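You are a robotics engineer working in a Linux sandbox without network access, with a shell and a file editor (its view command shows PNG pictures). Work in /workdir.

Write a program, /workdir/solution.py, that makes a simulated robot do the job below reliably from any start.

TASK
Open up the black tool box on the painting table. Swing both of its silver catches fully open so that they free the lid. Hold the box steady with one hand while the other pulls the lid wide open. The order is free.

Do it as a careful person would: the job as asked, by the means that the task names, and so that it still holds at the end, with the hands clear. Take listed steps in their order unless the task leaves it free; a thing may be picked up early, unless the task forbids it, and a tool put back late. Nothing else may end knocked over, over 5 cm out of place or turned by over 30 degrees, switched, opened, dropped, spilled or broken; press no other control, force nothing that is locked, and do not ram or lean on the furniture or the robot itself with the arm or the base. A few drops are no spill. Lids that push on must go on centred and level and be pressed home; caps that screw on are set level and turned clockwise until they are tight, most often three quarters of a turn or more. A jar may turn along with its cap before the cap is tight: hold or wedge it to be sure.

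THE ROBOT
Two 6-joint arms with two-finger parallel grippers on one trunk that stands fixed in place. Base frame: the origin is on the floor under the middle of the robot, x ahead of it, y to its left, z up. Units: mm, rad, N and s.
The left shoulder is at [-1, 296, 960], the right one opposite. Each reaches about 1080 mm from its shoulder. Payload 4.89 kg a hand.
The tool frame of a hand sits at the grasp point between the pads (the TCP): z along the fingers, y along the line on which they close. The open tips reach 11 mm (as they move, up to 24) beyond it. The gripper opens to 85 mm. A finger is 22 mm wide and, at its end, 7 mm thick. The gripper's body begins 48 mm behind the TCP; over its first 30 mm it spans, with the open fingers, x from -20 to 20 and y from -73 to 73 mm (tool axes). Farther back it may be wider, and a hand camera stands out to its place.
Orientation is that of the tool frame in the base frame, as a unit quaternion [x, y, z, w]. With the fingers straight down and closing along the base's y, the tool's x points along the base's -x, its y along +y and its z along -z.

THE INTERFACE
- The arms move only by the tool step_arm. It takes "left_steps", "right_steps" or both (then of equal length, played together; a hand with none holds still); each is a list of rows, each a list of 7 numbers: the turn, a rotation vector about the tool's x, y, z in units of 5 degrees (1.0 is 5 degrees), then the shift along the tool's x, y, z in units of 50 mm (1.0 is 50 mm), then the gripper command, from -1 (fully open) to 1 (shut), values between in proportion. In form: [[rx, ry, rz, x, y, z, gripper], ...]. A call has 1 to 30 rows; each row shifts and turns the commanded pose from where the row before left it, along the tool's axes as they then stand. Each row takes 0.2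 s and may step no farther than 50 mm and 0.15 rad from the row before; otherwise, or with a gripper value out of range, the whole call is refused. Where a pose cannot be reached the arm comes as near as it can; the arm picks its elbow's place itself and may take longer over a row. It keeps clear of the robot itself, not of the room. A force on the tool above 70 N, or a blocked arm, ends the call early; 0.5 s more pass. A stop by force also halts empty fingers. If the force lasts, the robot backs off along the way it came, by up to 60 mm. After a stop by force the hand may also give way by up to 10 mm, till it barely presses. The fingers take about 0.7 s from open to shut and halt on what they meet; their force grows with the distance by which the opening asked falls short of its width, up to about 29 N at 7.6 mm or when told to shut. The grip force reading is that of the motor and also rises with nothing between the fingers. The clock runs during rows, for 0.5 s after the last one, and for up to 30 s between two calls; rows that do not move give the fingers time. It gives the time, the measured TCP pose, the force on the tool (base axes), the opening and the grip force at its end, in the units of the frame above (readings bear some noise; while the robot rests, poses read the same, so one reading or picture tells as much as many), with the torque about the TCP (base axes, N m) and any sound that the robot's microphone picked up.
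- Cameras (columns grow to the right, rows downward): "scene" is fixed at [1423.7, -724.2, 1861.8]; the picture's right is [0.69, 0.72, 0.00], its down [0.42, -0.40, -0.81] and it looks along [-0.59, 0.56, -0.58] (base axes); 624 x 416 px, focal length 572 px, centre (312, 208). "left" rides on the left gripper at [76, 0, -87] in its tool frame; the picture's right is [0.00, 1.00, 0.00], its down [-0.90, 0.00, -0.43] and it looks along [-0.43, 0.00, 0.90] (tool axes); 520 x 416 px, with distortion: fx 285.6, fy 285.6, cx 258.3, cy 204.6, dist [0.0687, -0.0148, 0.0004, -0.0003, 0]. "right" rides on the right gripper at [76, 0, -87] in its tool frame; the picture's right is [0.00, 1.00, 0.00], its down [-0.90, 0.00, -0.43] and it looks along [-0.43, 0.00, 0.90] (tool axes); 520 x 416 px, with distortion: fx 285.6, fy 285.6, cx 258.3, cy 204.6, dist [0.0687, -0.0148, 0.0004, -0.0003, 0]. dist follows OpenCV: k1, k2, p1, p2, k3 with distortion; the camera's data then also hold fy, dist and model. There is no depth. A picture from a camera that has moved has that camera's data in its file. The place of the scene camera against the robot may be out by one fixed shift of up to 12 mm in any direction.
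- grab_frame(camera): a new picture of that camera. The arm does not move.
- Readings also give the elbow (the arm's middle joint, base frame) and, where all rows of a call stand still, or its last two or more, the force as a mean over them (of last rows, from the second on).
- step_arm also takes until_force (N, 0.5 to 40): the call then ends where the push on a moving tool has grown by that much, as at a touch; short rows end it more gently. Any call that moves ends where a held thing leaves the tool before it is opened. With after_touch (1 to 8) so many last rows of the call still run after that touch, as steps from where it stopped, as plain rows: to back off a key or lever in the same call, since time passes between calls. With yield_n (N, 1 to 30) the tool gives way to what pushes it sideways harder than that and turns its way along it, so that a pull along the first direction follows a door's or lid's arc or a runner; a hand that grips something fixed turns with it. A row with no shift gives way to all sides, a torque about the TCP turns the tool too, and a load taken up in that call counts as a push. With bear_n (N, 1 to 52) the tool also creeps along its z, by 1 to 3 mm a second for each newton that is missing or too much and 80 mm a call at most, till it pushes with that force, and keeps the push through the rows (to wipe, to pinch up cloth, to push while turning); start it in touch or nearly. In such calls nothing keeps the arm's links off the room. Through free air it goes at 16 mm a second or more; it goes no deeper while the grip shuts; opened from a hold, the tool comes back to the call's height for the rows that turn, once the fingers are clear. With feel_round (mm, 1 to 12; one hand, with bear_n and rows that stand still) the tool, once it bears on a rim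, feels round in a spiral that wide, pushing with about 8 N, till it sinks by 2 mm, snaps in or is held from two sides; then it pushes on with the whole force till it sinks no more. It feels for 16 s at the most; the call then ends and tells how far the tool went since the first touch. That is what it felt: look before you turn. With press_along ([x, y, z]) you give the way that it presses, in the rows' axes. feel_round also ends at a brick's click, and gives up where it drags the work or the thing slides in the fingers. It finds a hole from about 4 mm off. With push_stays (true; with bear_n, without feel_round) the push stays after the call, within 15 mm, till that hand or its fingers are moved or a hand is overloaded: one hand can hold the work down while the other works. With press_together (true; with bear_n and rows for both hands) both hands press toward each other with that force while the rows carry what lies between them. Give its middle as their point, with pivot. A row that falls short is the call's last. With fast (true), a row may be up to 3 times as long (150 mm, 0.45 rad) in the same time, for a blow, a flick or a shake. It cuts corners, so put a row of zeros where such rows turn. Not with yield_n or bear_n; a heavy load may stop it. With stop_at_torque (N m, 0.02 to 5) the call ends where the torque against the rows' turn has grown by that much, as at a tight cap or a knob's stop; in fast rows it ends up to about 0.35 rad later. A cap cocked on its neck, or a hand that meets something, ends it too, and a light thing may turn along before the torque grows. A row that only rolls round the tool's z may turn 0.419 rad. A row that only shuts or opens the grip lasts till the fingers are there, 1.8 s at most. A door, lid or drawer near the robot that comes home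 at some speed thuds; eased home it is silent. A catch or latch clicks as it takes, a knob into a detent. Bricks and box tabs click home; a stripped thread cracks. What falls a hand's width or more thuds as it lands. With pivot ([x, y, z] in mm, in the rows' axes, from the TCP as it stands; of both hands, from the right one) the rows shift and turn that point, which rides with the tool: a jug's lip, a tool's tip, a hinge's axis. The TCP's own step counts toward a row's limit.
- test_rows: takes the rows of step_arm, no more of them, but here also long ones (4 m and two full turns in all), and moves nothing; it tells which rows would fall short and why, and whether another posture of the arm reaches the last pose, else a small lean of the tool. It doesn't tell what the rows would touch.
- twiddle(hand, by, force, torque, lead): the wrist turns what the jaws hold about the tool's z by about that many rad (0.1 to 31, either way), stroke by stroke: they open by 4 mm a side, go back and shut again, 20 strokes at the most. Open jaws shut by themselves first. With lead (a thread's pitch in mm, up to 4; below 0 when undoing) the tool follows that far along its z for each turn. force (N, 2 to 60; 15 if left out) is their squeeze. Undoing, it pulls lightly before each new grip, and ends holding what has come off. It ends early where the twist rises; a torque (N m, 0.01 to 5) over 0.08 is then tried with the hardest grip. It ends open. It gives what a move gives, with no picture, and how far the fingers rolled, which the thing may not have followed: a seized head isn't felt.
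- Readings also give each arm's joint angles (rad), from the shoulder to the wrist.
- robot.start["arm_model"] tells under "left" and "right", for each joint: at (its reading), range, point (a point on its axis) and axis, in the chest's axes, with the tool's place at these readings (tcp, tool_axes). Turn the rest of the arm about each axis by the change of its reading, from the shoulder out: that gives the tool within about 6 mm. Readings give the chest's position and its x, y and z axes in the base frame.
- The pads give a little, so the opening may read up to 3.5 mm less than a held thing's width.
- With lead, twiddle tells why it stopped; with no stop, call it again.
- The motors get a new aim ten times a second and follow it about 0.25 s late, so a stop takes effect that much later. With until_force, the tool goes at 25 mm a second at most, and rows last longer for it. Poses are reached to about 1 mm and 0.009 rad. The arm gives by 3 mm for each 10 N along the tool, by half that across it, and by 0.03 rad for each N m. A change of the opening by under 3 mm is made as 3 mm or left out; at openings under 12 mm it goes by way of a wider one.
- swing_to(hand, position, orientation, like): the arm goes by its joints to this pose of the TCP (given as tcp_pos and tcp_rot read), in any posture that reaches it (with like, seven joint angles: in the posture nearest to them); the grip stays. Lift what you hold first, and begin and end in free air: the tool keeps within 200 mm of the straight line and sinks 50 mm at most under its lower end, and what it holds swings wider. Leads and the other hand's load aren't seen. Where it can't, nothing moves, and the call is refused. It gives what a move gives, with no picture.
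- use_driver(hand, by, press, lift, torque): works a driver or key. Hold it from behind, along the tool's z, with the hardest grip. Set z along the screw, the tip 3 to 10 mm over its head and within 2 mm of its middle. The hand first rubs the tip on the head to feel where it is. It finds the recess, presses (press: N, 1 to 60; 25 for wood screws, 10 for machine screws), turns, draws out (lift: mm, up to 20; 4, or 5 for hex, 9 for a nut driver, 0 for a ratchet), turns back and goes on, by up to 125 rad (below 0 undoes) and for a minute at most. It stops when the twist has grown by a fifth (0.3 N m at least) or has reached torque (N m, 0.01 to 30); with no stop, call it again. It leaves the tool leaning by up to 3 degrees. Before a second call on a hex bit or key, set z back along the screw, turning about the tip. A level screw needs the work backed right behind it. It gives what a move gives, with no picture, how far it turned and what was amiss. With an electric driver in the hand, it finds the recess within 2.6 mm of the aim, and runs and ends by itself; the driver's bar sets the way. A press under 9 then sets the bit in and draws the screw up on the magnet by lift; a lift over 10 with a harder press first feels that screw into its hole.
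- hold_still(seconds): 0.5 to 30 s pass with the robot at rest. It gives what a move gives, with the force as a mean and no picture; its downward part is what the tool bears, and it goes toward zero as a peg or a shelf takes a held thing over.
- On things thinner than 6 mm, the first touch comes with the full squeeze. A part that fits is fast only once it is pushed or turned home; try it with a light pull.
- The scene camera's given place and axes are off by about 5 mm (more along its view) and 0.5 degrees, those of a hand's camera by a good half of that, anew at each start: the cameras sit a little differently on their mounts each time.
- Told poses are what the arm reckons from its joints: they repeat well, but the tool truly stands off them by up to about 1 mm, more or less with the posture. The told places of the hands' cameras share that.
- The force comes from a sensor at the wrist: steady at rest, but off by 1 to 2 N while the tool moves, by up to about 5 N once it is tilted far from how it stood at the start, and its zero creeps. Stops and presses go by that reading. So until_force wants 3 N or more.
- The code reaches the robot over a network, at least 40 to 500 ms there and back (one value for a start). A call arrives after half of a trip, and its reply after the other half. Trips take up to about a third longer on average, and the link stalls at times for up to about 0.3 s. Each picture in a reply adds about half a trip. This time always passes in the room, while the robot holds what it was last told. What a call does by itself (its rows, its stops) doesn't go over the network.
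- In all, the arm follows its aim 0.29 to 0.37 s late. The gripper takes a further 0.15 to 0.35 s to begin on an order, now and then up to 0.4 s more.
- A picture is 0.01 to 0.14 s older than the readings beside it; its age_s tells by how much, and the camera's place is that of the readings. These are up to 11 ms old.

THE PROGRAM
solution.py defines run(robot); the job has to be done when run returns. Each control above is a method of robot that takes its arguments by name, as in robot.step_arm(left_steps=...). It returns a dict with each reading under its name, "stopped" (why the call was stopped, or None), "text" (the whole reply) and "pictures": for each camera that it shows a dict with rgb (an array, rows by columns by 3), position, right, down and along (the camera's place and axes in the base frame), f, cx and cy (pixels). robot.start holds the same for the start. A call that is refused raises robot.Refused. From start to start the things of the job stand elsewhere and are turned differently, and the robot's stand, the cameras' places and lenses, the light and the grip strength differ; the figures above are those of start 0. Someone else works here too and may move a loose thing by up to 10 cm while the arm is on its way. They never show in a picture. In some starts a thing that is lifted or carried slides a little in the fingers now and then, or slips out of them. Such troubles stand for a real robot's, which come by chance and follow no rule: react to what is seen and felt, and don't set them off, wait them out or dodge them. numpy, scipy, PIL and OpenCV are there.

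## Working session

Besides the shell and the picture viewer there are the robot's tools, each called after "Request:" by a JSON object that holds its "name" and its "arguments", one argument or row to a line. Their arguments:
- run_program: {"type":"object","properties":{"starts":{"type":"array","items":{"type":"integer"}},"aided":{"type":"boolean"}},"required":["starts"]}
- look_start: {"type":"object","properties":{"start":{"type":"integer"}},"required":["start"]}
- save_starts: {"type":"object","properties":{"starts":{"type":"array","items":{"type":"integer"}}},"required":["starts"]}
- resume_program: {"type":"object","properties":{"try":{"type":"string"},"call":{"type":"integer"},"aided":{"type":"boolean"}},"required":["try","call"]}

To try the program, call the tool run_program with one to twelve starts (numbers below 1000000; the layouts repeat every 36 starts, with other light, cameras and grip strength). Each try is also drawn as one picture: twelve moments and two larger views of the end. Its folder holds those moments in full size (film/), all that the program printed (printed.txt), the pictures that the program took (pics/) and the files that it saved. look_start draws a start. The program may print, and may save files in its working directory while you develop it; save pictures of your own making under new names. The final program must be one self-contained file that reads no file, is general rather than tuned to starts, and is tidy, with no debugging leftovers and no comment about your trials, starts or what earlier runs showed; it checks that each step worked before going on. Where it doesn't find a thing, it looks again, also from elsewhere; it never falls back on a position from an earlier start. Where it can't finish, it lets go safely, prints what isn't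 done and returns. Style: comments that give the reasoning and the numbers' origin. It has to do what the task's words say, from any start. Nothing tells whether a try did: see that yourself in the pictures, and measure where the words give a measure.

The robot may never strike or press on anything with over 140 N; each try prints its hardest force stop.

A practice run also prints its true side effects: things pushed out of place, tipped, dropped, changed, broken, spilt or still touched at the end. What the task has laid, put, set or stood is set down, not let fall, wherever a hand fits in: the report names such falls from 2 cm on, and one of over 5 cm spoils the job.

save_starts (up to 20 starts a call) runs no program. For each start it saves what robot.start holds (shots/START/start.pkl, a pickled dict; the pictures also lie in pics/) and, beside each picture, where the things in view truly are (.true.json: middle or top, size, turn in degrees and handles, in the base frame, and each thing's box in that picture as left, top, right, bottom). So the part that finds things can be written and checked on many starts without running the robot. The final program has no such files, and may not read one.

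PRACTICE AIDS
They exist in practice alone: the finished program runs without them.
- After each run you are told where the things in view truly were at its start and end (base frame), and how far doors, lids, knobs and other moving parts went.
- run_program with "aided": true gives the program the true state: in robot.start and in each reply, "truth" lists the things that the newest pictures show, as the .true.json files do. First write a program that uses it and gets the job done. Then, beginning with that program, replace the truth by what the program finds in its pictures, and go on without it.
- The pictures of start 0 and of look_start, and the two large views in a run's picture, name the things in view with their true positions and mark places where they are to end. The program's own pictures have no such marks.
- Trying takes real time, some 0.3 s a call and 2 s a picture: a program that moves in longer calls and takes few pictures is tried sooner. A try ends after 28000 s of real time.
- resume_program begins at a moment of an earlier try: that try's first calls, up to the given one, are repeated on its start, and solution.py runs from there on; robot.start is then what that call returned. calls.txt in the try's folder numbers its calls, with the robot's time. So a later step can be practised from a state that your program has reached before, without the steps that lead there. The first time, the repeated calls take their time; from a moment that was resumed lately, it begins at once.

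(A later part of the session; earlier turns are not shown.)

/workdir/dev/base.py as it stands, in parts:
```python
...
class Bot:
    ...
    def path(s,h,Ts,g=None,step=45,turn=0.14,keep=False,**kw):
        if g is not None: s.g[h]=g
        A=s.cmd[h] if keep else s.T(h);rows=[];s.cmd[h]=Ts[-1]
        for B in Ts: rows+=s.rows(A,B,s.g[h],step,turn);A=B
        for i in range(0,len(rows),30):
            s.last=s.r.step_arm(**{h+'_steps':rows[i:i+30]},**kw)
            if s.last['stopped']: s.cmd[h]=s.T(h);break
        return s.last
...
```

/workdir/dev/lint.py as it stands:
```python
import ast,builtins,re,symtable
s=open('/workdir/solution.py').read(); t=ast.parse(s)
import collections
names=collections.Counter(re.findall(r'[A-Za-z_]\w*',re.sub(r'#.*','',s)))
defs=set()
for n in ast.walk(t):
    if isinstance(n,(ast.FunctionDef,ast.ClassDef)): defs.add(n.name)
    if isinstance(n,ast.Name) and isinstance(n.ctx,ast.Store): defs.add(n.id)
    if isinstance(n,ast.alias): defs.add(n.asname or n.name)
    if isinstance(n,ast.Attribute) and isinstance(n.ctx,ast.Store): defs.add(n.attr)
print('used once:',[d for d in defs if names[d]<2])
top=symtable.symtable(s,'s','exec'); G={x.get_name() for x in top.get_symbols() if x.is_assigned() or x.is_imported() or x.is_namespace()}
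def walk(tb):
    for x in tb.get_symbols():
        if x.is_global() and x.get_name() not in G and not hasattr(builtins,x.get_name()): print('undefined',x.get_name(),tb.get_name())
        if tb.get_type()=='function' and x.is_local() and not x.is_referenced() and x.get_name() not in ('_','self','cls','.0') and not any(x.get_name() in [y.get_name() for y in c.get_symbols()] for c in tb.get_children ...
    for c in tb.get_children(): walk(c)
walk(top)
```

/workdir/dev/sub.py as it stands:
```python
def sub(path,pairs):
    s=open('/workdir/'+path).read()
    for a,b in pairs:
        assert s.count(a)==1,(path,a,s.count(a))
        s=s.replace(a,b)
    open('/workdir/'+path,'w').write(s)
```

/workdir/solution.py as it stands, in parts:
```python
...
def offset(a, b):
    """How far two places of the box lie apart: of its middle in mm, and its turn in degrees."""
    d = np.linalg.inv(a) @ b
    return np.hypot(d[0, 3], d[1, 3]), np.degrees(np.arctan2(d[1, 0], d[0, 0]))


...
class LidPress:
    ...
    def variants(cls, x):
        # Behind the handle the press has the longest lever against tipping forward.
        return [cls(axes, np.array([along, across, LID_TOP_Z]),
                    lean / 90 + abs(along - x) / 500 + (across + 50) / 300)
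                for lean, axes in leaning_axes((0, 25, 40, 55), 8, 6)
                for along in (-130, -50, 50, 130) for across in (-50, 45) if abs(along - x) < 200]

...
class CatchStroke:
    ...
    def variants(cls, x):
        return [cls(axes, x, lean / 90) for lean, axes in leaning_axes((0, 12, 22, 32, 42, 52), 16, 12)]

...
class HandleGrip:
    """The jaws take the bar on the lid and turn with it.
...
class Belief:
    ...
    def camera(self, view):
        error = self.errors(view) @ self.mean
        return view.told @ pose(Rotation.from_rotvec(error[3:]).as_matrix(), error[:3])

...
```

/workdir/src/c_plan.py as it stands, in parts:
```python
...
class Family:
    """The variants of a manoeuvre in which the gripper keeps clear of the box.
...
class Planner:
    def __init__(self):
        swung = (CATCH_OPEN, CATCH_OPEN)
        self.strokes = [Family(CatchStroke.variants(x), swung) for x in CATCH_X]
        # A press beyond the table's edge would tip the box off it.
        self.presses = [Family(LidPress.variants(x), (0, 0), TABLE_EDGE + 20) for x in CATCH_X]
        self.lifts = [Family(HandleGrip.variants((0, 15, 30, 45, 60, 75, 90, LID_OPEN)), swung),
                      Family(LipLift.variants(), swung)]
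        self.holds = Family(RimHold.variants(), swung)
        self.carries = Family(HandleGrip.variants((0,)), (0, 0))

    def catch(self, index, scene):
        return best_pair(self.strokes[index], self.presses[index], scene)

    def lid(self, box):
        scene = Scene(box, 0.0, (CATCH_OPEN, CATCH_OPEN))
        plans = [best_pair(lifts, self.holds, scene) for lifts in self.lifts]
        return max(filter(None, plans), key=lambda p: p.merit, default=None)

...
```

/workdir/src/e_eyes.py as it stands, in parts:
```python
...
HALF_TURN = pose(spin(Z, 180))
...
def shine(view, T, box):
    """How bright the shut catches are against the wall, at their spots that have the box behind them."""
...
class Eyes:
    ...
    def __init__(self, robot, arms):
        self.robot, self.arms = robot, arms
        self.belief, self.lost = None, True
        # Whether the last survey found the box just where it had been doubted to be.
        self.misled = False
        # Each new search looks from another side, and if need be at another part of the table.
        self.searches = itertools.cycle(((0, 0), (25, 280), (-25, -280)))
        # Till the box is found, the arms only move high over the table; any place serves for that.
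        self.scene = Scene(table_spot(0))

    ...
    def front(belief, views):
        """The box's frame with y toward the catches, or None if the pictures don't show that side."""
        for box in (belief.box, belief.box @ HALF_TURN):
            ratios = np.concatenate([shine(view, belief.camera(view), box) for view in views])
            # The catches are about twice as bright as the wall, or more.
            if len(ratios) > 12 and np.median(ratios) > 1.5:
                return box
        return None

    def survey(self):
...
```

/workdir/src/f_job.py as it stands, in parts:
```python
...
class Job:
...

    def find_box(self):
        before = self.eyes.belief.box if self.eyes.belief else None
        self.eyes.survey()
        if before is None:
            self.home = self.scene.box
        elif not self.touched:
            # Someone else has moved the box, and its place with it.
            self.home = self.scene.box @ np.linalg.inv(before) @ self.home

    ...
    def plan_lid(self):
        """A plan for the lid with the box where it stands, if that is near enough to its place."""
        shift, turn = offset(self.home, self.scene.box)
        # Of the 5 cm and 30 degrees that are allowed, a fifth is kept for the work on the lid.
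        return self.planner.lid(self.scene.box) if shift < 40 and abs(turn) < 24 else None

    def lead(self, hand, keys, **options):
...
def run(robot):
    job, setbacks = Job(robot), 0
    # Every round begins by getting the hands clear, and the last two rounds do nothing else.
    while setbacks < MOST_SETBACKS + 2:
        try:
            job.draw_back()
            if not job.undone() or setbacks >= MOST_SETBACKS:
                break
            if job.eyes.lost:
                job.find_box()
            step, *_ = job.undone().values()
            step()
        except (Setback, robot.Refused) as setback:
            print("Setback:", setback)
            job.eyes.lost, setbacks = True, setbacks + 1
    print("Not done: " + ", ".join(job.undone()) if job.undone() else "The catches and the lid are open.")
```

```bash
cd /workdir && cat src/e_look.py; cat dev/vis.py dev/t_follow.py dev/final.sh
```

```text
# --------------------------------------------------------------------------------------
# Measuring. There is no depth, but the box's shape and the table's height are known. So
# the box's place is fitted to its outline, together with the errors of the cameras' poses.
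# --------------------------------------------------------------------------------------
class Shell:
    """A convex part of the box, spanned by rounded rectangles (z, half length, half width, radius)."""

    def __init__(self, rings):
        turns = np.radians(np.arange(4)[:, None] * 90 + np.linspace(0, 90, 5))
        way = np.stack([np.cos(turns), np.sin(turns)], axis=-1)
        corner = np.sign(way[:, 2:3])
        flat = [(corner * (a - r, b - r) + r * way).reshape(-1, 2) for _, a, b, r in rings]
        self.points = np.column_stack([np.concatenate(flat), np.repeat([ring[0] for ring in rings], 20)])
        self.hull = ConvexHull(self.points)

    def outline(self, eye):
        """Points on the outline as seen from the eye, and at each the outward normal of the line of sight."""
        facing = self.hull.equations @ (*eye, 1) > 0
        face, far = np.nonzero(facing[:, None] & ~facing[self.hull.neighbors])
        a, b = (self.points[self.hull.simplices[face, (far + k) % 3]] for k in (1, 2))
        normals = unit(np.cross(a - eye, b - a))
        normals *= np.sign(dot(normals, a - self.points.mean(axis=0)))[:, None]
        # One point for every 8 mm that an edge measures across the line of sight: 3 or 4 pixels.
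        counts = np.round(np.linalg.norm(np.cross(b - a, unit(a - eye)), axis=1) / 8).astype(int)
        edge = np.repeat(np.arange(len(a)), counts)
        share = np.concatenate([(np.arange(n) + 0.5) / max(n, 1) for n in counts])
        return a[edge] + share[:, None] * (b - a)[edge], normals[edge]

    def crossed(self, eye, points, margin):
        """Which lines of sight pass through the shell, grown by a margin."""
        normals, out = self.hull.equations[:, :3], self.hull.equations @ (*eye, 1) - margin
        rate = (points - eye) @ normals.T
        at = -out / np.where(rate == 0, 1e-9, rate)
        return np.where(rate < 0, at, 0).max(axis=1) < np.where(rate >= 0, at, np.inf).min(axis=1)


# The shape as cameras see it: the body widens upward, and the lid narrows to a rounded top.
BODY = Shell(((1.2, 223, 97.1, 13), (RIM_Z, 230.2, 104, 16)))
LID = Shell(((RIM_Z, 230.5, 104, 16), (207.6, 227.1, 101.4, 14.7), (213.2, 225.5, 99.8, 13.7),
             (217.4, 221.1, 95.4, 11.1), (218.9, 215.1, 89.4, 7.5)))
# In View.vivid the box shows at 0.2 to 0.5, the table at 0.6 and more.
DARK = 0.56


def fittings(scene):
    """Balls round what stands out from the shells: catches, ribs, hinges, handle and lip."""
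    balls = [(*carry(catch_at(x, a), (side, 112, z)), 20)
             for x, a in zip(CATCH_X, scene.catches) for side in (-14, 14) for z in (132, 160, 188)]
    balls += [(x, y, z, 15) for x in (-188, -166, 166, 188) for y in (-96, 96) for z in range(5, 160, 20)]
    balls += [(x + side, -104, 164, 14) for x in CATCH_X for side in (-20, 0, 20)]
    balls += [(*carry(lid_at(scene.lid), (x, 0, HANDLE_Z)), 18) for x in range(-90, 91, 20)]
    balls += [(*carry(lid_at(scene.lid), (x, 102, 167)), 12) for x in range(-30, 31, 15)]
    balls = np.array(balls)
    return carry(scene.box, balls[:, :3]), balls[:, 3]


def blocked(eye, points, balls):
    """Which lines of sight meet one of the balls, before or behind their point."""
    centres, radii = balls[0] - eye, balls[1]
    along = np.float32(unit(points - eye)) @ np.float32(centres.T)
    return np.any(along > np.sqrt(np.maximum(dot(centres, centres) - radii ** 2, 0)), axis=-1)


class View:
    """A picture, with its camera's told pose and the balls of both arms as they stood."""

    def __init__(self, camera, picture, arms):
        self.camera, self.picture = camera, picture
        axes = np.column_stack([picture[k] for k in ("right", "down", "along")])
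        self.told = pose(Rotation.from_matrix(axes).as_matrix(), picture["position"])
        rgb = picture["rgb"].astype(np.float32)
        # The wooden table stands out from the box most in red and green.
        self.grey = cv2.GaussianBlur(rgb @ np.float32([0.5, 0.4, 0.1]), (0, 0), 0.7)
        # The box is both dark and without colour, so brightness plus colour sets it off best.
        # Taken against the picture's bright parts, this doesn't depend on light and exposure.
        rgb = cv2.GaussianBlur(rgb, (0, 0), 1.0)
        vivid = 2 * rgb.max(axis=-1) - rgb.min(axis=-1)
        self.vivid = vivid / np.float32(np.percentile(vivid, 85))
        centres = np.concatenate([arms.balls(hand)[0][0] for hand in HANDS])
        radii = np.concatenate([arms.balls(hand)[1] for hand in HANDS])
        apart = np.linalg.norm(centres - self.told[:3, 3], axis=1)
        # The margin allows for cables, and for the errors of the arm model and the camera.
        radii = radii + 3 + apart / 70
        self.balls = centres[apart > radii + 10], radii[apart > radii + 10]

    def sample(self, image, T, points):
        """The image's values at a table of points, for the camera's pose T; NaN outside the picture."""
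        p = self.picture
        local = carry(np.linalg.inv(T), points)
        x, y = (local[..., i] / np.maximum(local[..., 2], 1) for i in (0, 1))
        r = np.minimum(x * x + y * y, 3)
        k1, k2, p1, p2, k3 = p.get("dist", np.zeros(5))
        # The told centre counts from the picture's edge, OpenCV from the middle of the first pixel.
        column = p["f"] * (x * k + 2 * p1 * x * y + p2 * (r + 2 * x * x)) + p["cx"] - 0.5
        row = p.get("fy", p["f"]) * (y * k + p1 * (r + 2 * y * y) + 2 * p2 * x * y) + p["cy"] - 0.5
        seen = (local[..., 2] > 20) & (np.minimum(column, row) > 2)
        seen &= (column < image.shape[1] - 3) & (row < image.shape[0] - 3)
        values = cv2.remap(image, np.float32(column * seen), np.float32(row * seen), cv2.INTER_CUBIC)
        return np.where(seen, values, np.nan)

    def outline(self, eye, scene):
        """The points and normals of the box's outline that the arms and fittings leave free."""
        parts = ((BODY, scene.box), (LID, scene.box @ lid_at(scene.lid)))
        found = []
        for (shell, at), (other, other_at) in (parts, parts[::-1]):
            points, normals = shell.outline(carry(np.linalg.inv(at), eye))
            points, normals = carry(at, points), normals @ at[:3, :3].T
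            to_other = np.linalg.inv(other_at)
            free = ~other.crossed(carry(to_other, eye), carry(to_other, points), 0.5)
            free &= ~blocked(eye, points, self.balls) & ~blocked(eye, points, fittings(scene))
            found.append((points[free], normals[free]))
        return map(np.concatenate, zip(*found))

    def edges(self, T, scene, reach):
        """The outline's points and normals, and how far out from each the picture steps from dark to
        bright: NaN if it doesn't within reach."""
        points, normals = self.outline(T[:3, 3], scene)
        if not len(points):
            return points, normals, np.zeros(0)
        ways = np.linspace(-reach, reach, 41)
        pixel = np.linalg.norm(points - T[:3, 3], axis=1, keepdims=True) / self.picture["f"]
        half = np.maximum(pixel, reach / 20)
        inner, outer = (self.sample(self.grey, T, points[:, None] + way[..., None] * normals[:, None])
                        for way in (ways - half, ways + half))
        seen = np.isfinite(inner + outer)[:, 10:31].all(axis=1)
        rise = np.nan_to_num(outer - inner)[seen]
        best, rows = np.argmax(rise, axis=1), np.arange(len(rise))
        # The middle of the rise is the mean of its top fifth.
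        near = np.abs(ways - ways[best, None]) <= 1.5 * half[seen]
        top = np.maximum(rise - 0.8 * rise[rows, best, None], 1e-9) * near
        # A step of 12 per cent lies above the grain, and still takes in the box's shadowed side.
        sharp = (rise[rows, best] > 0.12 * outer[seen][rows, best]) & (best % 40 != 0)
        return points[seen], normals[seen], np.where(sharp, top @ ways / top.sum(axis=1), np.nan)


CAMERAS = ("scene", *HANDS)
# The errors of a camera's told pose, in its own axes: three shifts in mm, three turns in rad, as
# stated for the robot. Those of its mount last; those of the arm differ from picture to picture.
MOUNT_SPREAD = np.repeat([9.0, 0.009, 3.0, 0.005, 3.0, 0.005], 3)
ARM_SPREAD = np.repeat([0.5, 0.0025], 3)
Evidence = namedtuple("Evidence", "seen found empty")


class Belief:
    """The box's place (x, y, heading in rad), the errors of the three mounts, and those of the
    pictures that it was last fitted to, with their joint covariance."""
    LASTING = 3 + len(MOUNT_SPREAD)

    def __init__(self, box):
        self.mean, self.covariance = np.zeros(self.LASTING), np.diag(np.r_[np.zeros(3), MOUNT_SPREAD ** 2])
        self.views = []
        self.put(box)

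    def put(self, box):
        self.mean[:3] = box[0, 3], box[1, 3], np.arctan2(box[1, 0], box[0, 0])

    @property
    def box(self):
        return box_frame(*self.mean[:2], np.degrees(self.mean[2]))

    def errors(self, view):
        """The matrix that sums up this view's errors from the mean."""
        firsts = [3 + 6 * CAMERAS.index(view.camera)]
        if view in self.views:
            firsts.append(self.LASTING + 6 * self.views.index(view))
        return sum(np.eye(6, len(self.mean), first) for first in firsts)

    def camera(self, view):
        error = self.errors(view) @ self.mean
        return view.told @ pose(Rotation.from_rotvec(error[3:]).as_matrix(), error[:3])

    def measure(self, view, scene, reach):
        """The offsets of the edges in a picture, and their slopes against all that is believed."""
        T = self.camera(view)
        points, normals, offsets = view.edges(T, replace(scene, box=self.box), reach)
        by_camera = np.hstack([normals @ T[:3, :3], np.cross(points - T[:3, 3], normals) @ T[:3, :3]])
        slopes = -by_camera @ self.errors(view)
        slopes[:, :3] = np.column_stack([normals[:, :2], np.cross(points - self.box[:3, 3], normals)[:, 2]])
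        return offsets[np.isfinite(offsets)], slopes[np.isfinite(offsets)]

    def fitted(self, views, scene, doubt):
        """The belief that agrees with these pictures, if the box may have moved by some mm before."""
        new, n = Belief(self.box), self.LASTING
        new.views = [view for view in views if view.camera in HANDS]
        prior = np.r_[self.mean[:n], np.zeros(6 * len(new.views))]
        moved = np.r_[doubt, doubt, doubt / HALF_LENGTH, np.zeros(n - 3)]
        covariance = np.diag(np.r_[moved, np.tile(ARM_SPREAD, len(new.views))] ** 2)
        covariance[:n, :n] += self.covariance[:n, :n]
        new.mean, known = prior.copy(), np.linalg.inv(covariance)
        # Edges are sought as far out as three times the doubt at first, then ever nearer.
        for reach in (*(r for r in (36, 36, 24) if r <= 3 * doubt), 14, 8, 5, 5):
            offsets, slopes = map(np.concatenate, zip(*(new.measure(view, scene, reach) for view in views)))
            step = np.zeros(len(prior))
            for scale in reach * np.array([0.8, 0.5, 0.35, 0.25, 0.25]):
                # Stray edges lose their weight. Neighbouring points err alike, so each counts as 3 mm off.
                weights = 1 / (1 + ((offsets - slopes @ step) / scale) ** 2) ** 2 / 3 ** 2
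                normal = known + slopes.T * weights @ slopes
                step = np.linalg.solve(normal, slopes.T @ (weights * offsets) + known @ (prior - new.mean))
            new.mean += step
        new.covariance = np.linalg.inv(normal)
        return new

    def evidence(self, views, scene):
        """Of the outline's points: how many are in view, have their edge, and have no box inside."""
        counts = np.zeros(3, int)
        for view in views:
            T = self.camera(view)
            points, normals, offsets = view.edges(T, replace(scene, box=self.box), 7)
            # A pixel is about 2 mm on the box.
            found = np.abs(offsets) < 2.5
            counts[:2] += len(points), found.sum()
            # From close by, the box fills the picture and leaves nothing to judge its darkness by.
            if len(points) and np.linalg.norm(T[:3, 3] - self.box[:3, 3]) > 520:
                inside = view.sample(view.vivid, T, points[:, None] - normals[:, None] * [[6], [10]])
                counts[2] += np.sum(~found & (inside.min(axis=1) > DARK + 0.1))
        return Evidence(*counts)
import sys,os,glob,pickle; sys.path.insert(0,'/workdir/dev')
from util import *
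from logs import read
load('0_head','a_model','b_moves','c_plan','d_arms','e_look')
if os.path.exists('/workdir/src/e_eyes.py'): load('e_eyes')
RUNS=sorted(p.split('/')[-2] for p in glob.glob('/workdir/runs/02[46]_*/log.pkl'))
class FakeArms(Arms):
    def __init__(s,r): s.reading=r
def view(l): return View(l['camera'],l['pic'],FakeArms(l['reading']))
def tscene(l):
    s=[x or 0 for x in l['state']]
    return Scene(box_frame(*l['xyh']),s[2],(s[1],s[0]))
def pix(v,T,P):
    c=dict(v.picture); c.update(position=T[:3,3],right=T[:3,0],down=T[:3,1],along=T[:3,2])
    from cam import project
    return project(c,P)
def draw(v,T,scene,k=2,reach=6):
    im=cv2.resize((255*(v.picture['rgb']/255.)**.7).astype(np.uint8)[...,::-1],None,fx=k,fy=k,interpolation=cv2.INTER_CUBIC)
    P,N,o=v.edges(T,scene,reach)
    for p,x in zip(pix(v,T,P),o):
        cv2.circle(im,(int((p[0]*k-.5)*16),int((p[1]*k-.5)*16)),24,(0,255,0) if abs(x)<2.2 else (0,0,255) if np.isnan(x) else (255,0,255),-1,cv2.LINE_AA,4)
    return im
def err(a,b):
    d=np.linalg.inv(a)@b; return np.array([d[0,3],d[1,3],np.degrees(np.arctan2(d[1,0],d[0,0]))])
def groups(L):
    i=8
    while i<len(L):
        g=[L[i]];i+=1
        while i<len(L) and L[i]['camera']!='scene': g.append(L[i]); i+=1
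        yield g
from vis import *
import multiprocessing as mp
cv2.setNumThreads(1)
def test(run):
    L=read(run); out=[]
    E=Eyes(None,None); i=0; rng=np.random.default_rng(len(L))
    while i<len(L):
        g=[L[i]]; i+=1
        while i<len(L) and L[i]['camera']!='scene': g.append(L[i]); i+=1
        vs=[view(l) for l in g]; s=g[0]['state']; E.scene.lid=s[2]; E.scene.catches=(s[1],s[0])
        if g[0]['tag']=='survey':
            if len(g)<7 or i>=len(L): continue
            b=Belief(box_frame(*L[i]['xyh'])).fitted(vs,E.scene,20); E.belief=b; e=b.evidence(vs,E.scene); out.append('S%.2f'%(e.found/e.seen)); continue
        if g[0]['tag']!='follow' or E.belief is None: continue
        E.views=lambda c:vs
        box=box_frame(*g[0]['xyh']); E.expect(box)
        slid=len(g)==3 and np.abs(np.delete(g[0]['reading']['left_joint angles'],2)-PARKED).max()<.1 and np.abs(np.delete(g[0]['reading']['right_joint angles'],2)-PARKED).max()<.1
        ok=E.follow((),15 if slid else 5); keep=E.belief; true=E.scene.box; r='.' if ok else 'ALARM'
        if ok and not slid:
            for mis in (False,True):
                d=rng.uniform(15,100); a=rng.uniform(0,6.28); t=rng.normal(0,4)*rng.integers(2)
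                E.misled=mis; E.belief=keep; E.expect(true@pose(spin(Z,t),(d*np.cos(a),d*np.sin(a),0)))
                if E.follow((),5): r+='[miss%s %d %d %d n%d]'%('M'*mis,d*np.cos(a),d*np.sin(a),t,len(g))
            E.misled=False
        E.belief=keep; E.expect(true); out.append(r)
    return run,' '.join(out)
if __name__=='__main__':
    runs=sorted(p.split('/')[-2] for pat in sys.argv[1:] for p in glob.glob(f'/workdir/runs/{pat}/log.pkl'))
    with mp.Pool(4) as P:
        for r in P.imap(test,runs): print(*r,flush=True)
python3 /workdir/dev/build.py 0_head a_model b_moves c_plan d_arms e_look e_eyes f_job
```

```bash
cd /workdir && cat src/a_model.py src/b_moves.py
```

```text
# --------------------------------------------------------------------------------------
# Frames. Lengths are in mm, forces in N, and angles in degrees except for joint angles.
# --------------------------------------------------------------------------------------
HANDS = ("left", "right")
OTHER = {"left": "right", "right": "left"}
X, Y, Z = np.eye(3)


def unit(v):
    v = np.asarray(v, float)
    return v / np.linalg.norm(v, axis=-1, keepdims=True)


def dot(a, b):
    return np.sum(a * b, axis=-1)


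def spin(axis, degrees):
    return Rotation.from_rotvec(unit(axis) * np.radians(degrees)).as_matrix()


def pose(axes=np.eye(3), place=(0, 0, 0)):
    T = np.eye(4)
    T[:3, :3], T[:3, 3] = axes, place
    return T


def shifted(T, by):
    return pose(place=by) @ T


def carry(T, points):
    return np.asarray(points, float) @ T[:3, :3].T + T[:3, 3]


def axes_from(z, x):
    """Tool axes with the fingers along z and the camera's side as near to x as can be."""
    z = unit(z)
    y = unit(np.cross(z, x))
    return np.column_stack([np.cross(y, z), y, z])


# --------------------------------------------------------------------------------------
# The tool box, in its own frame: origin on the table under its middle, x along its length,
# y toward the catches, z up. All sizes are measured on the box and the table, to about 1 mm.
# --------------------------------------------------------------------------------------
TABLE_Z = 880.0
# The table's near edge lies 525 to 580 mm ahead of the robot, depending on how that is stood.
TABLE_EDGE = 580.0
HALF_LENGTH, HALF_WIDTH, WALL, RIM_Z, LID_TOP_Z = 230.0, 100.0, 4.0, 163.5, 219.5
HINGE = np.array([0.0, -106.0, 164.0])
# The lid's stop, and the angle from which its weight takes it open rather than shut.
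LID_OPEN, TOPPLE = 105.0, 72.0
# The bar along the top of the lid, and how far the lip in the middle of its front stands out.
HANDLE_Z, HANDLE_RADIUS, LIP_Y = 227.0, 11.0, 106.0
# The catches are hinged on the body and swing out and down to a stop. The tab is a shut one's top.
CATCH_X, CATCH_OPEN = (-129.0, 129.0), 70.0
CATCH_PIVOT = np.array([0.0, 104.5, 128.0])
TAB = np.array([0.0, 117.0, 193.0])


def hinged(point, degrees):
    R = spin(X, degrees)
    return pose(R, point - R @ point)


def lid_at(degrees):
    return hinged(HINGE, degrees)


def catch_at(x, degrees):
    return shifted(hinged(CATCH_PIVOT, -degrees), x * X)


def box_frame(x, y, heading, z=TABLE_Z):
    return pose(spin(Z, heading), (x, y, z))


def offset(a, b):
    """How far two places of the box lie apart: of its middle in mm, and its turn in degrees."""
    d = np.linalg.inv(a) @ b
    return np.hypot(d[0, 3], d[1, 3]), np.degrees(np.arctan2(d[1, 0], d[0, 0]))


def corner_shift(a, b):
    """How far the ends of the box lie apart between two places, at the most."""
    shift, turn = offset(a, b)
    return shift + HALF_LENGTH * np.radians(abs(turn))


def gap_to_block(points, low, high):
    """Signed distance from points to an upright block."""
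    out = np.abs(points - np.add(low, high) / 2) - np.subtract(high, low) / 2
    return np.linalg.norm(np.maximum(out, 0), axis=-1) + np.minimum(out.max(axis=-1), 0)


def gap_to_body(points):
    return gap_to_block(points, (-HALF_LENGTH, -HALF_WIDTH, 0), (HALF_LENGTH, HALF_WIDTH, RIM_Z))


def gap_to_lid(points, degrees):
    """Rows of points, each against the lid at its own angle."""
    a = np.radians(np.reshape(degrees, (-1, 1)))
    y, z = points[..., 1] - HINGE[1], points[..., 2] - HINGE[2]
    y, z = y * np.cos(a) + z * np.sin(a) + HINGE[1], z * np.cos(a) - y * np.sin(a) + HINGE[2]
    # The lid's walls lean inward by 5 mm over its height.
    lean = np.clip((z - RIM_Z) / (LID_TOP_Z - RIM_Z), 0, 1) * 5
    p = np.stack([np.abs(points[..., 0]) + lean, np.abs(y) + lean, z], axis=-1)
    shell = gap_to_block(p, (-HALF_LENGTH, -HALF_WIDTH, RIM_Z), (HALF_LENGTH, HALF_WIDTH, LID_TOP_Z))
    # The handle is 180 mm long.
    bar = np.stack([np.maximum(p[..., 0] - 90, 0), y, z - HANDLE_Z], axis=-1)
    return np.minimum(shell, np.linalg.norm(bar, axis=-1) - HANDLE_RADIUS)


def gap_to_catch(points, x, degrees):
    """Distance to a block round the catch's plate, hook and tab."""
    return gap_to_block(carry(np.linalg.inv(catch_at(x, degrees)), points),
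                        (-24, 103, 124), (24, 125, 195))


def gap_to_room(points, box):
    """Distance to the table, what lies on it, and the post between the arms.

    Near the box there are only flat things (dishes and sponges, under 45 mm), and none on the
    table's front strip, up to 880 mm ahead. The drill, the bottle and the like (up to 270 mm)
    stand on the far part of the table, over 280 mm from the box.
    """
    local = carry(np.linalg.inv(box), points)
    height = local[..., 2]
    away = np.hypot(np.maximum(np.abs(local[..., 0]) - HALF_LENGTH, 0),
                    np.maximum(np.abs(local[..., 1]) - HALF_WIDTH, 0))
    tall = np.maximum(height - 270, np.maximum(280 - away, 850 - points[..., 0]))
    post = np.hypot(points[..., 0] + 65, points[..., 1]) - 35
    flat = np.maximum(height - 45, 880 - points[..., 0])
    return np.min([height - 15, flat, tall, post], axis=0)


# --------------------------------------------------------------------------------------
# The arms. Link lengths and joint ranges are those of robot.start["arm_model"]; the left
# arm is the mirror image of the right one. All of these take stacks of poses or postures.
# --------------------------------------------------------------------------------------
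ARM_BASE = np.array([60.0, -420.0, 960.0])
UPPER_ARM, FOREARM, WRIST_SIDE, WRIST_DROP, WRIST_TO_TCP = 425.0, 392.0, 134.0, 100.0, 242.0
MIRROR = {"right": np.array([1.0, 1.0, 1.0]), "left": np.array([1.0, -1.0, 1.0])}
# The joint ranges in rad, narrowed so that neither the elbow nor the wrist is ever stretched straight.
JOINT_LOW = np.array([-1.6, -1.0, 0.24, -1.14, 0.24, -3.05])
JOINT_HIGH = np.array([1.6, 1.8, 2.7, 4.75, 2.9, 3.05])


def arm_plane(heading):
    """The level directions along and across the plane in which the arm bends."""
    flat = np.zeros_like(heading)
    return (np.stack([np.cos(heading), np.sin(heading), flat], axis=-1),
            np.stack([-np.sin(heading), np.cos(heading), flat], axis=-1))


def skeleton(hand, q):
    """The tool's poses, and balls (centres, radii) that fill the arm's links."""
    q = np.atleast_2d(q)
    out, side = arm_plane(q[:, 0])
    sin, cos = lambda a: np.sin(a)[:, None], lambda a: np.cos(a)[:, None]
    elbow = ARM_BASE + UPPER_ARM * (sin(q[:, 1]) * out + cos(q[:, 1]) * Z)
    wrist1 = elbow + FOREARM * (sin(q[:, 1] + q[:, 2]) * out + cos(q[:, 1] + q[:, 2]) * Z)
    wrist2 = wrist1 + WRIST_SIDE * side
    tilt = q[:, 1] + q[:, 2] - q[:, 3]
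    link = cos(tilt) * out - sin(tilt) * Z
    wrist3 = wrist2 + WRIST_DROP * link
    z = (-sin(tilt) * out - cos(tilt) * Z) * sin(q[:, 4]) + side * cos(q[:, 4])
    x = -link * cos(q[:, 5]) - np.cross(z, link) * sin(q[:, 5])
    # For each link: its two ends, the radius of its housing, and the number of balls.
    links = ((ARM_BASE + 138 * side, elbow + 138 * side, 56, 7),
             (elbow - 10 * side, elbow + 150 * side, 62, 3),
             (elbow + 7 * side, wrist1 + 7 * side, 45, 9),
             (wrist1 - 28 * side, wrist2, 48, 4),
             (wrist2 - 25 * link, wrist3, 47, 4),
             (wrist3 - 25 * z, wrist3 + 100 * z, 44, 4))
    centres = np.stack([a + (b - a) * s for a, b, _, n in links for s in np.linspace(0, 1, n)], axis=1)
    radii = np.concatenate([[r] * n for _, _, r, n in links])
    m = MIRROR[hand]
    T = np.tile(np.eye(4), (len(q), 1, 1))
    T[:, :3, 0], T[:, :3, 1], T[:, :3, 2] = x * m, np.cross(z * m, x * m), z * m
    T[:, :3, 3] = (wrist3 + WRIST_TO_TCP * z) * m
    return T, centres * m, radii


def postures(hand, T):
    """Joint angles (elbow up, wrist not flipped) and the slack to the nearest joint limit."""
    T = np.reshape(T, (-1, 4, 4))
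    x, z, place = (T[:, :3, i] * MIRROR[hand] for i in (0, 2, 3))
    wrist3 = place - WRIST_TO_TCP * z - ARM_BASE
    radius = np.maximum(np.hypot(wrist3[:, 0], wrist3[:, 1]), WRIST_SIDE)
    heading = np.arctan2(wrist3[:, 1], wrist3[:, 0]) - np.arcsin(WRIST_SIDE / radius)
    out, side = arm_plane(heading)
    tilt = np.arctan2(-dot(z, out), -z[:, 2])
    link = np.cos(tilt)[:, None] * out - np.sin(tilt)[:, None] * Z
    wrist1 = wrist3 - WRIST_DROP * link
    ahead, up = dot(wrist1, out), wrist1[:, 2]
    bend = np.arccos(np.clip((ahead ** 2 + up ** 2 - UPPER_ARM ** 2 - FOREARM ** 2)
                             / (2 * UPPER_ARM * FOREARM), -1, 1))
    lift = np.arctan2(ahead, up) - np.arctan2(FOREARM * np.sin(bend), UPPER_ARM + FOREARM * np.cos(bend))
    # The first wrist joint wraps round in the middle of the part of the turn that it can't reach.
    flex = (lift + bend - tilt + 1.34) % (2 * np.pi) - 1.34
    q = np.stack([heading, lift, bend, flex, np.arccos(np.clip(dot(z, side), -1, 1)),
                  np.arctan2(-dot(x, np.cross(z, link)), -dot(x, link))], axis=-1)
    return q, np.minimum(q - JOINT_LOW, JOINT_HIGH - q).min(axis=-1)


def tip_reach(opening):
    """How far the tips stand beyond the TCP: they ride on 57.5 mm links, from 11 mm when open."""
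    return np.sqrt(57.5 ** 2 - (opening / 2 - 5.5) ** 2) - 33


@functools.lru_cache(maxsize=None)
def hand_balls(opening):
    """Balls (x, y, z, radius) that fill the gripper and its camera. The pads come first."""
    pad, tip = opening / 2, tip_reach(opening)
    knuckle = (55 + 7 * opening / 85, -63 - 24 * opening / 85)
    # One edge of one finger, from its tip back along its links; the other three are mirror images.
    quarter = ((8, pad + 4, tip - 3, 3.5), (7, pad + 4.5, tip - 14, 4.5), (6.5, pad + 5.5, tip - 27, 5.5),
               (13, pad + 8, tip - 44, 7), (7, pad + 26, tip - 51, 7), (7, pad + 16, tip - 42, 7),
               (13, pad / 2 + 10, tip / 2 - 61, 8), (5, *knuckle, 10),
               (6, (pad + 26 + knuckle[0]) / 2, (tip - 51 + knuckle[1]) / 2, 8))
    balls = [(sx * x, sy * y, z, r) for x, y, z, r in quarter for sx in (1, -1) for sy in (1, -1)]
    # The body; then the camera, its bracket, and the cable on the other side.
    balls += [(0, 18, -70, 22), (0, -18, -70, 22), (0, 0, -112, 40),
              (84, 0, -100, 28), (52, 0, -125, 22), (-47, 0, -112, 22)]
    return np.array(balls)


# The balls of arm_balls, by part: 36 for the fingers, 6 for the palm and camera, 31 for the links.
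PADS, PALM, GRIPPER, LINKS, WRIST = slice(0, 12), slice(36, 42), slice(0, 42), slice(42, None), 68
UPPER_LINKS, BELOW_SHOULDER, BULK = slice(42, 61), np.r_[0:42, 49:73], np.r_[0, 36:42, 50:73]


def arm_balls(hand, q, opening):
    """Centres and radii of the balls of gripper and arm, for each posture."""
    T, centres, radii = skeleton(hand, q)
    grip = np.array([hand_balls(round(float(w))) for w in np.broadcast_to(opening, len(T))])
    placed = np.einsum("nij,nkj->nki", T[:, :3, :3], grip[..., :3]) + T[:, None, :3, 3]
    return np.concatenate([placed, centres], axis=1), np.concatenate([grip[0, :, 3], radii])


def gap_between(a, b):
    """The least distance between two sets of balls, over all their postures."""
    (ca, ra), (cb, rb) = a, b
    return float((cdist(ca.reshape(-1, 3), cb.reshape(-1, 3))
                  - np.tile(ra, len(ca))[:, None] - np.tile(rb, len(cb))).min())


# --------------------------------------------------------------------------------------
# Manoeuvres, in the box's frame. Each comes in many variants of the hand's lean and roll;
# its cost grows, by 1 or 2 in all, the farther it lies from the plainest one. keys() gives
# the poses by which the planner judges a variant. The first key is where the hand waits and
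# takes its last look, and the last key is where it is clear of the box again.
# --------------------------------------------------------------------------------------
# A pose of the hand, with its opening, the lid's angle, and the parts that the pads may touch.
Key = namedtuple("Key", "pose opening lid touch", defaults=(0.0, 0.0, ""))
# A waiting hand is this far from its work: over the handle and clear of the open catches.
STAND_OFF = 55.0


def arc(first, last, step):
    """Values from just after the first up to the last."""
    return np.linspace(first, last, int(abs(last - first) / step) + 2)[1:]


# The lid is eased to just short of its stop, where its weight holds it.
LAST_SWING = (*arc(60, 98, 2.5), *arc(98, LID_OPEN - 1, 1))


def backed(T, by):
    """The pose drawn back along the fingers."""
    return shifted(T, -by * T[:3, 2])


def fingertip(axes, point, toward):
    """The pose that puts the foremost spot of the shut fingertips (22 by 14 mm) at a point."""
    # From a lean of 0.15 rad on, that spot is on the very edge.
    side = np.clip(axes.T @ toward / 0.15, -1, 1)
    return pose(axes, point - axes @ (11 * side[0], 7 * side[1], tip_reach(0)))


def leaning_axes(leans, headings, rolls):
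    """Fingers that point down, leaning by each amount toward each side, with each roll."""
    for lean in leans:
        for heading in np.arange(headings if lean else 1) * 360 / headings:
            for roll in np.arange(rolls) * 360 / rolls:
                yield lean, spin(Z, heading) @ spin(Y, 180 - lean) @ spin(Z, roll)


@dataclass(eq=False)
class LidPress:
    """Shut fingertips bear on the closed lid. The empty box would tip over as a catch is pulled."""
    axes: np.ndarray
    spot: np.ndarray
    cost: float

    @classmethod
    def variants(cls, x):
        # Behind the handle the press has the longest lever against tipping forward.
        return [cls(axes, np.array([along, across, LID_TOP_Z]),
                    lean / 90 + abs(along - x) / 500 + (across + 50) / 300)
                for lean, axes in leaning_axes((0, 25, 40, 55), 8, 6)
                for along in (-130, -50, 50, 130) for across in (-50, 45) if abs(along - x) < 200]

    def at(self, height):
        return fingertip(self.axes, self.spot + height * Z, -Z)

    def keys(self):
        return [Key(self.at(STAND_OFF)), Key(self.at(0), touch="lid"), Key(self.at(STAND_OFF))]


@dataclass(eq=False)
class CatchStroke:
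    """Shut fingertips drag a catch off its keeper by its top, then push it down from behind."""
    axes: np.ndarray
    x: float
    cost: float
    # The hook has left its keeper by the first angle; at the second the fingertips fit in behind.
    SNAPPED, FREED = 12.0, 45.0

    @classmethod
    def variants(cls, x):
        return [cls(axes, x, lean / 90) for lean, axes in leaning_axes((0, 12, 22, 32, 42, 52), 16, 12)]

    def on_tab(self, degrees, height=0.0):
        return fingertip(self.axes, carry(catch_at(self.x, degrees), TAB) + height * Z, -Z)

    def behind(self, degrees, height=0.0):
        # 58 mm from the pivot is 8 mm inside the circle of the catch's hook.
        point = carry(catch_at(self.x, degrees), CATCH_PIVOT + 58 * Z) + height * Z
        # The tips push with the same spot all the way: the foremost one halfway through the push.
        return fingertip(self.axes, point, catch_at(0, 55)[:3, 1])

    def keys(self):
        poses = [self.on_tab(0), self.on_tab(self.FREED), *map(self.behind, (37, 56, 78))]
        return [Key(self.on_tab(0, STAND_OFF)), *(Key(T, touch="catch") for T in poses),
                Key(self.behind(70, 100))]


@dataclass(eq=False)
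class RimHold:
    """Shut fingertips brace a wall till the lid stands ajar, then bear down on the bare rim.

    The body is too wide for the jaws, and the closed lid covers all of its rim.
    """
    axes: np.ndarray
    spot: np.ndarray
    inward: np.ndarray
    ajar: float
    cost: float

    @classmethod
    def variants(cls):
        # On the end walls, and on the front wall between a catch and the corner.
        spots = [((s * HALF_LENGTH, y), -s * X) for s in (1, -1) for y in (72, 35, -5)]
        spots += [((s * 195, HALF_WIDTH), -Y) for s in (1, -1)]
        found = []
        # The gap is the room that the fingers need between rim and lid; steep ones need the wider.
        for (place, inward), yaw, dip, roll, gap in itertools.product(
                spots, range(-56, 57, 14), (8, 16, 26, 36), (0, 90, 180, 270), (44, 60)):
            z = spin(Z, yaw) @ inward * np.cos(np.radians(dip)) - Z * np.sin(np.radians(dip))
            ajar = np.degrees(np.arctan2(gap, place[1] - HINGE[1]))
            found.append(cls(axes_from(z, Z) @ spin(Z, roll), np.array([*place, RIM_Z]), inward, ajar,
                             abs(yaw) / 100 + abs(dip - 16) / 50 + 0.4 * bool(roll) + ajar / 12))
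        return found

    def at_wall(self, depth):
        # 14 mm under the rim the wall stands at its full width, and the lid passes the fingers.
        return fingertip(self.axes, self.spot - 14 * Z + depth * self.inward, self.inward)

    def over_rim(self, depth, height=7.0):
        return fingertip(self.axes, self.spot + (WALL + depth) * self.inward + height * Z, -Z)

    def on_rim(self, height):
        # The fingers cross the rim's inner edge 13 mm behind their tips.
        return backed(self.over_rim(0, height), -13)

    def keys(self):
        way_in = self.over_rim(-18), self.over_rim(0), self.on_rim(7)
        return [Key(self.at_wall(-STAND_OFF)), Key(self.at_wall(0), touch="body"),
                *(Key(T, lid=self.ajar, touch="body") for T in way_in),
                *(Key(self.on_rim(0), lid=self.ajar + more, touch="body") for more in (0, 20, 40)),
                Key(self.over_rim(-STAND_OFF - 8, 22), lid=LID_OPEN)]


@dataclass(eq=False)
class HandleGrip:
    """The jaws take the bar on the lid and turn with it.

    The bar lies close on the lid, so the hand can lean far along it, but hardly across it.
    """
    grip: np.ndarray
    up: np.ndarray
    lids: tuple
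    cost: float
    # Open, the pads are 12 mm from the 22 mm bar. On it, they may read up to 3.5 mm less than that width.
    OPENING, HELD = 46.0, (17.0, 27.0)

    @classmethod
    def variants(cls, lids):
        found = []
        for along, lean, tilt, roll in itertools.product(
                (-50, -25, 0, 25, 50), range(-60, 61, 5), (-7, 0, 7), (0, 180)):
            axes, up = spin(X, tilt) @ spin(Y, 180 - lean) @ spin(Z, roll), spin(X, tilt) @ Z
            # The pads reach as far round the bar as the lid lets them: to 2 mm above it.
            corner = (11 * np.clip(-axes[2, 0] / 0.15, -1, 1), 0, tip_reach(2 * HANDLE_RADIUS))
            point = (along, 0, HANDLE_Z) - (HANDLE_Z - LID_TOP_Z - 2 - 18 * abs(up[1])) * up
            found.append(cls(pose(axes, point - axes @ corner), up, lids,
                             0.6 * (lean / 60) ** 2 + abs(tilt) / 10 + abs(along) / 200))
        return found

    def at(self, degrees, height=0.0):
        return lid_at(degrees) @ shifted(self.grip, height * self.up)

    def legs(self, ajar):
        """The keys of the swing in three parts: to ajar, to short of toppling, and to wide open."""
        return [[Key(self.at(a), 0, a) for a in angles]
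                for angles in (arc(0, ajar, 1.2), arc(ajar, 60, 2.5), LAST_SWING)]

    def way_out(self, degrees):
        # Behind the open lid room is scarce, and 36 mm are enough to clear the bar.
        return Key(self.at(degrees, STAND_OFF if degrees < TOPPLE else 36), self.OPENING, degrees)

    def keys(self):
        first, last = self.lids[0], self.lids[-1]
        swing = (Key(self.at(a), self.OPENING if a in (first, last) else 2 * HANDLE_RADIUS, a, "lid")
                 for a in self.lids)
        return [self.way_out(first), *swing, self.way_out(last)]


@dataclass(eq=False)
class LipLift:
    """From the front, one fingertip lifts the lid by its lip and then goes under its edge.

    As the lid rises, its front wall leans over between the jaws. They pinch it before the lid's
    weight passes over the hinge.
    """
    along: float
    yaw: float
    dips: tuple
    roll: float
    cost: float
    # The jaws meet the 4 mm wall at a slant, so they stay open by about 11 mm.
    PINCH_AT, PINCHED, HELD = 60.0, 11.0, (2.5, 25.0)
    # Depths of the tip behind the lip: at the body's wall, past the lid's wall, and for the pinch.
    SEATED, INSIDE, DEEP = 7.0, 16.0, 28.0

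    @classmethod
    def variants(cls):
        # How far the fingers point down with the lid at 25 degrees, at the pinch, and wide open.
        dips = ((4, -8, 15), (12, -8, 15), (12, 0, 15), (18, 0, 15), (18, 0, 28))
        ways = itertools.product((-18, 0, 18), range(-45, 46, 5), dips, (0, 180))
        return [cls(along, yaw, dip, roll,
                    abs(yaw) / 60 + abs(along) / 100 + dip[0] / 60 + (dip[1] + 8) / 20 + (dip[2] - 15) / 50)
                for along, yaw, dip, roll in ways]

    def opening(self, degrees):
        # Wide enough for the wall where it passes the upper fingertip, with 10 mm to spare.
        return float(np.interp(degrees, (15, 30, 45, 55, self.PINCH_AT), (83, 70, 48, 34, 30)))

    def at(self, degrees, depth, opening, drop=0.0):
        """The lower pad lies under the edge of the lid, its tip so deep behind the lip."""
        # The wall stands a little lower than the lip. The tip passes that step only if it points
        # down by 15 degrees more than the lid does.
        dip = np.interp(degrees, (8, 25, self.PINCH_AT, LID_OPEN), (23, *self.dips))
        level, span = spin(X, dip), LIP_Y - HALF_WIDTH + WALL
        axes = level @ spin(Z, self.yaw) @ np.column_stack([X, Z, -Y])
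        corner = (-11 * np.clip(self.yaw / 10, -1, 1), -opening / 2, tip_reach(opening))
        edge = carry(lid_at(degrees), (self.along, HALF_WIDTH - WALL, HINGE[2]))
        tip = edge + level @ (0, span - depth, span * min(np.sin(np.radians(degrees - dip)), 0) - drop)
        return pose(axes @ spin(Z, self.roll), tip - axes @ corner)

    def under(self, degrees, depth, drop=0.0):
        wide = self.opening(degrees)
        return Key(self.at(degrees, depth, wide, drop), wide, degrees, "body lid")

    def legs(self, ajar):
        """The keys of the swing in three parts: to ajar, to the pinch, and to wide open."""
        # From 4.5 degrees on, the gap over the rim has room for the finger.
        lifting = [self.under(a, np.interp(a, (4.5, 8), (self.SEATED, self.INSIDE))) for a in arc(0, ajar, 1)]
        raising = [self.under(a, np.interp(a, (25, 45), (self.INSIDE, self.DEEP)))
                   for a in arc(ajar, self.PINCH_AT, 2.5)]
        # Five rows on the spot give the fingers a second to shut.
        pinching = [Key(self.at(self.PINCH_AT, self.DEEP, self.PINCHED), 0, self.PINCH_AT)] * 5
        swinging = [Key(self.at(a, self.DEEP, self.PINCHED), 0, a) for a in LAST_SWING]
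        return [lifting, raising + pinching, swinging]

    def way_out(self, degrees):
        if degrees < TOPPLE:
            return self.under(degrees, -STAND_OFF, 6)._replace(touch="")
        return Key(self.at(degrees, -STAND_OFF, 40, 14), 40, degrees)

    def keys(self):
        return [self.way_out(0), self.under(0, 6, 6),
                self.under(8, self.INSIDE), self.under(25, self.INSIDE),
                self.under(45, self.DEEP), self.under(self.PINCH_AT, self.DEEP),
                *(Key(self.at(a, self.DEEP, self.PINCHED), self.PINCHED, a, "body lid")
                  for a in (self.PINCH_AT, 75, 90, LID_OPEN)),
                self.way_out(LID_OPEN)]
```

```bash
cd /workdir && cat dev/sub.py dev/logs.py && ls runs | tail -40 && ls shots | wc -l && ls runs/*/log.pkl | wc -l
```

```text
def sub(path,pairs):
    s=open('/workdir/'+path).read()
    for a,b in pairs:
        assert s.count(a)==1,(path,a,s.count(a))
        s=s.replace(a,b)
    open('/workdir/'+path,'w').write(s)
import pickle,cv2,numpy as np,sys
def read(run):
    L=pickle.load(open(f'/workdir/runs/{run}/log.pkl','rb'))
    for l in L: l['pic']['rgb']=cv2.imdecode(l['pic'].pop('png'),1)
    return L
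if __name__=='__main__':
    from mont import mont
    L=read(sys.argv[1]); idx=[int(i) for i in sys.argv[4:]]
    print([(i,l['tag'],l['camera'][0]) for i,l in enumerate(L)])
    mont([L[i]['pic']['rgb'][...,::-1] for i in idx],'/workdir/pics/z.png',int(sys.argv[2]),float(sys.argv[3]),0.75)
027_start134
027_start136
027_start140
027_start141
027_start143
028_start146
028_start153
028_start156
028_start165
028_start166
028_start168
028_start169
028_start171
028_start172
028_start173
028_start178
028_start179
029_start169
029_start179
030_start146
030_start153
030_start168
030_start169
030_start171
030_start172
030_start178
030_start179
031_start180
031_start181
031_start182
031_start183
031_start184
031_start185
031_start187
031_start191
031_start193
031_start194
031_start199
031_start211
032_start199
56
54
```

```bash
cd /workdir && cp -r src src_v5 && cat > /tmp/ed.py <<'EOF'
import sys; sys.path.insert(0,'/workdir/dev')
from sub import sub
sub('src/e_eyes.py',[
('''        for box in (belief.box, belief.box @ HALF_TURN):
            ratios = np.concatenate([shine(view, belief.camera(view), box) for view in views])
            # The catches are about twice as bright as the wall, or more.
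            if len(ratios) > 12 and np.median(ratios) > 1.5:
                return box
        return None
''','''        boxes = belief.box, belief.box @ HALF_TURN
        ratios = (np.concatenate([shine(view, belief.camera(view), box) for view in views]) for box in boxes)
        # The bare back is at most as bright as the wall. The catches are twice as bright or more, and
        # still 1.3 times where they are seen edge-on. A side that is out of sight counts as in between.
        one, other = (r.mean() if len(r) > 12 else 1.15 for r in ratios)
        return boxes[int(other > one)] if abs(one - other) > 0.12 else None
'''),
('''        # Whether the last survey found the box just where it had been doubted to be.
''','''        # Whether the last survey found the box where it was thought to be, so that the alarm was false.
'''),
])
sub('src/c_plan.py',[
('''        self.carries = Family(HandleGrip.variants((0,)), (0, 0))
''','''        self.carries = Family(HandleGrip.variants((0,)), (0, 0))
        self.chance = np.random.default_rng(0)

    def vary(self):
        """Shake up the merits, by what a lean of 10 degrees costs, so that other variants get their turn."""
        for family in (*self.strokes, *self.presses, *self.lifts, self.holds, self.carries):
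            family.merit += self.chance.normal(0, 0.11, len(family.merit))
'''),
])
sub('src/f_job.py',[
('''    def find_box(self):
''','''    def in_place(self, share=1.0):
        """Whether the box keeps within this share of the 5 cm and 30 degrees that are allowed."""
        shift, turn = (0, 0) if self.home is None else offset(self.home, self.scene.box)
        return shift < 50 * share and abs(turn) < 30 * share

    def find_box(self):
'''),
('''        shift, turn = offset(self.home, self.scene.box)
        # Of the 5 cm and 30 degrees that are allowed, a fifth is kept for the work on the lid.
        return self.planner.lid(self.scene.box) if shift < 40 and abs(turn) < 24 else None
''','''        # A fifth of the leeway is kept for the work on the lid.
        return self.planner.lid(self.scene.box) if self.in_place(0.8) else None
'''),
('''            job.eyes.lost, setbacks = True, setbacks + 1
    print("Not done: " + ", ".join(job.undone()) if job.undone() else "The catches and the lid are open.")
''','''            job.eyes.lost, setbacks = True, setbacks + 1
            job.planner.vary()
    undone = [*job.undone(), *([] if job.in_place() else ["putting the box back in its place"])]
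    print("Not done: " + ", ".join(undone) if undone else "The catches and the lid are open.")
'''),
])
EOF
python3 /tmp/ed.py && sh dev/final.sh && python3 dev/lint.py; awk 'length>110' solution.py; python3 -c "
import solution,time
t=time.time(); p=solution.Planner(); p.vary(); print(time.time()-t)"; wc -l solution.py
```

```text
used once: ['run']
unused x variants
unused x variants
unused name gripper_gaps
unused radii options
unused rough best_pair
unused line route
unused scene lid
unused there slide
unused loaded move
unused corner __init__
unused arms __init__
unused radii viewpoints
unused parked viewpoints
unused box genexpr
unused camera genexpr
unused shift slide_box
unused stroke slide_box
unused local leave_lid
2.6958563327789307
1582 solution.py
```

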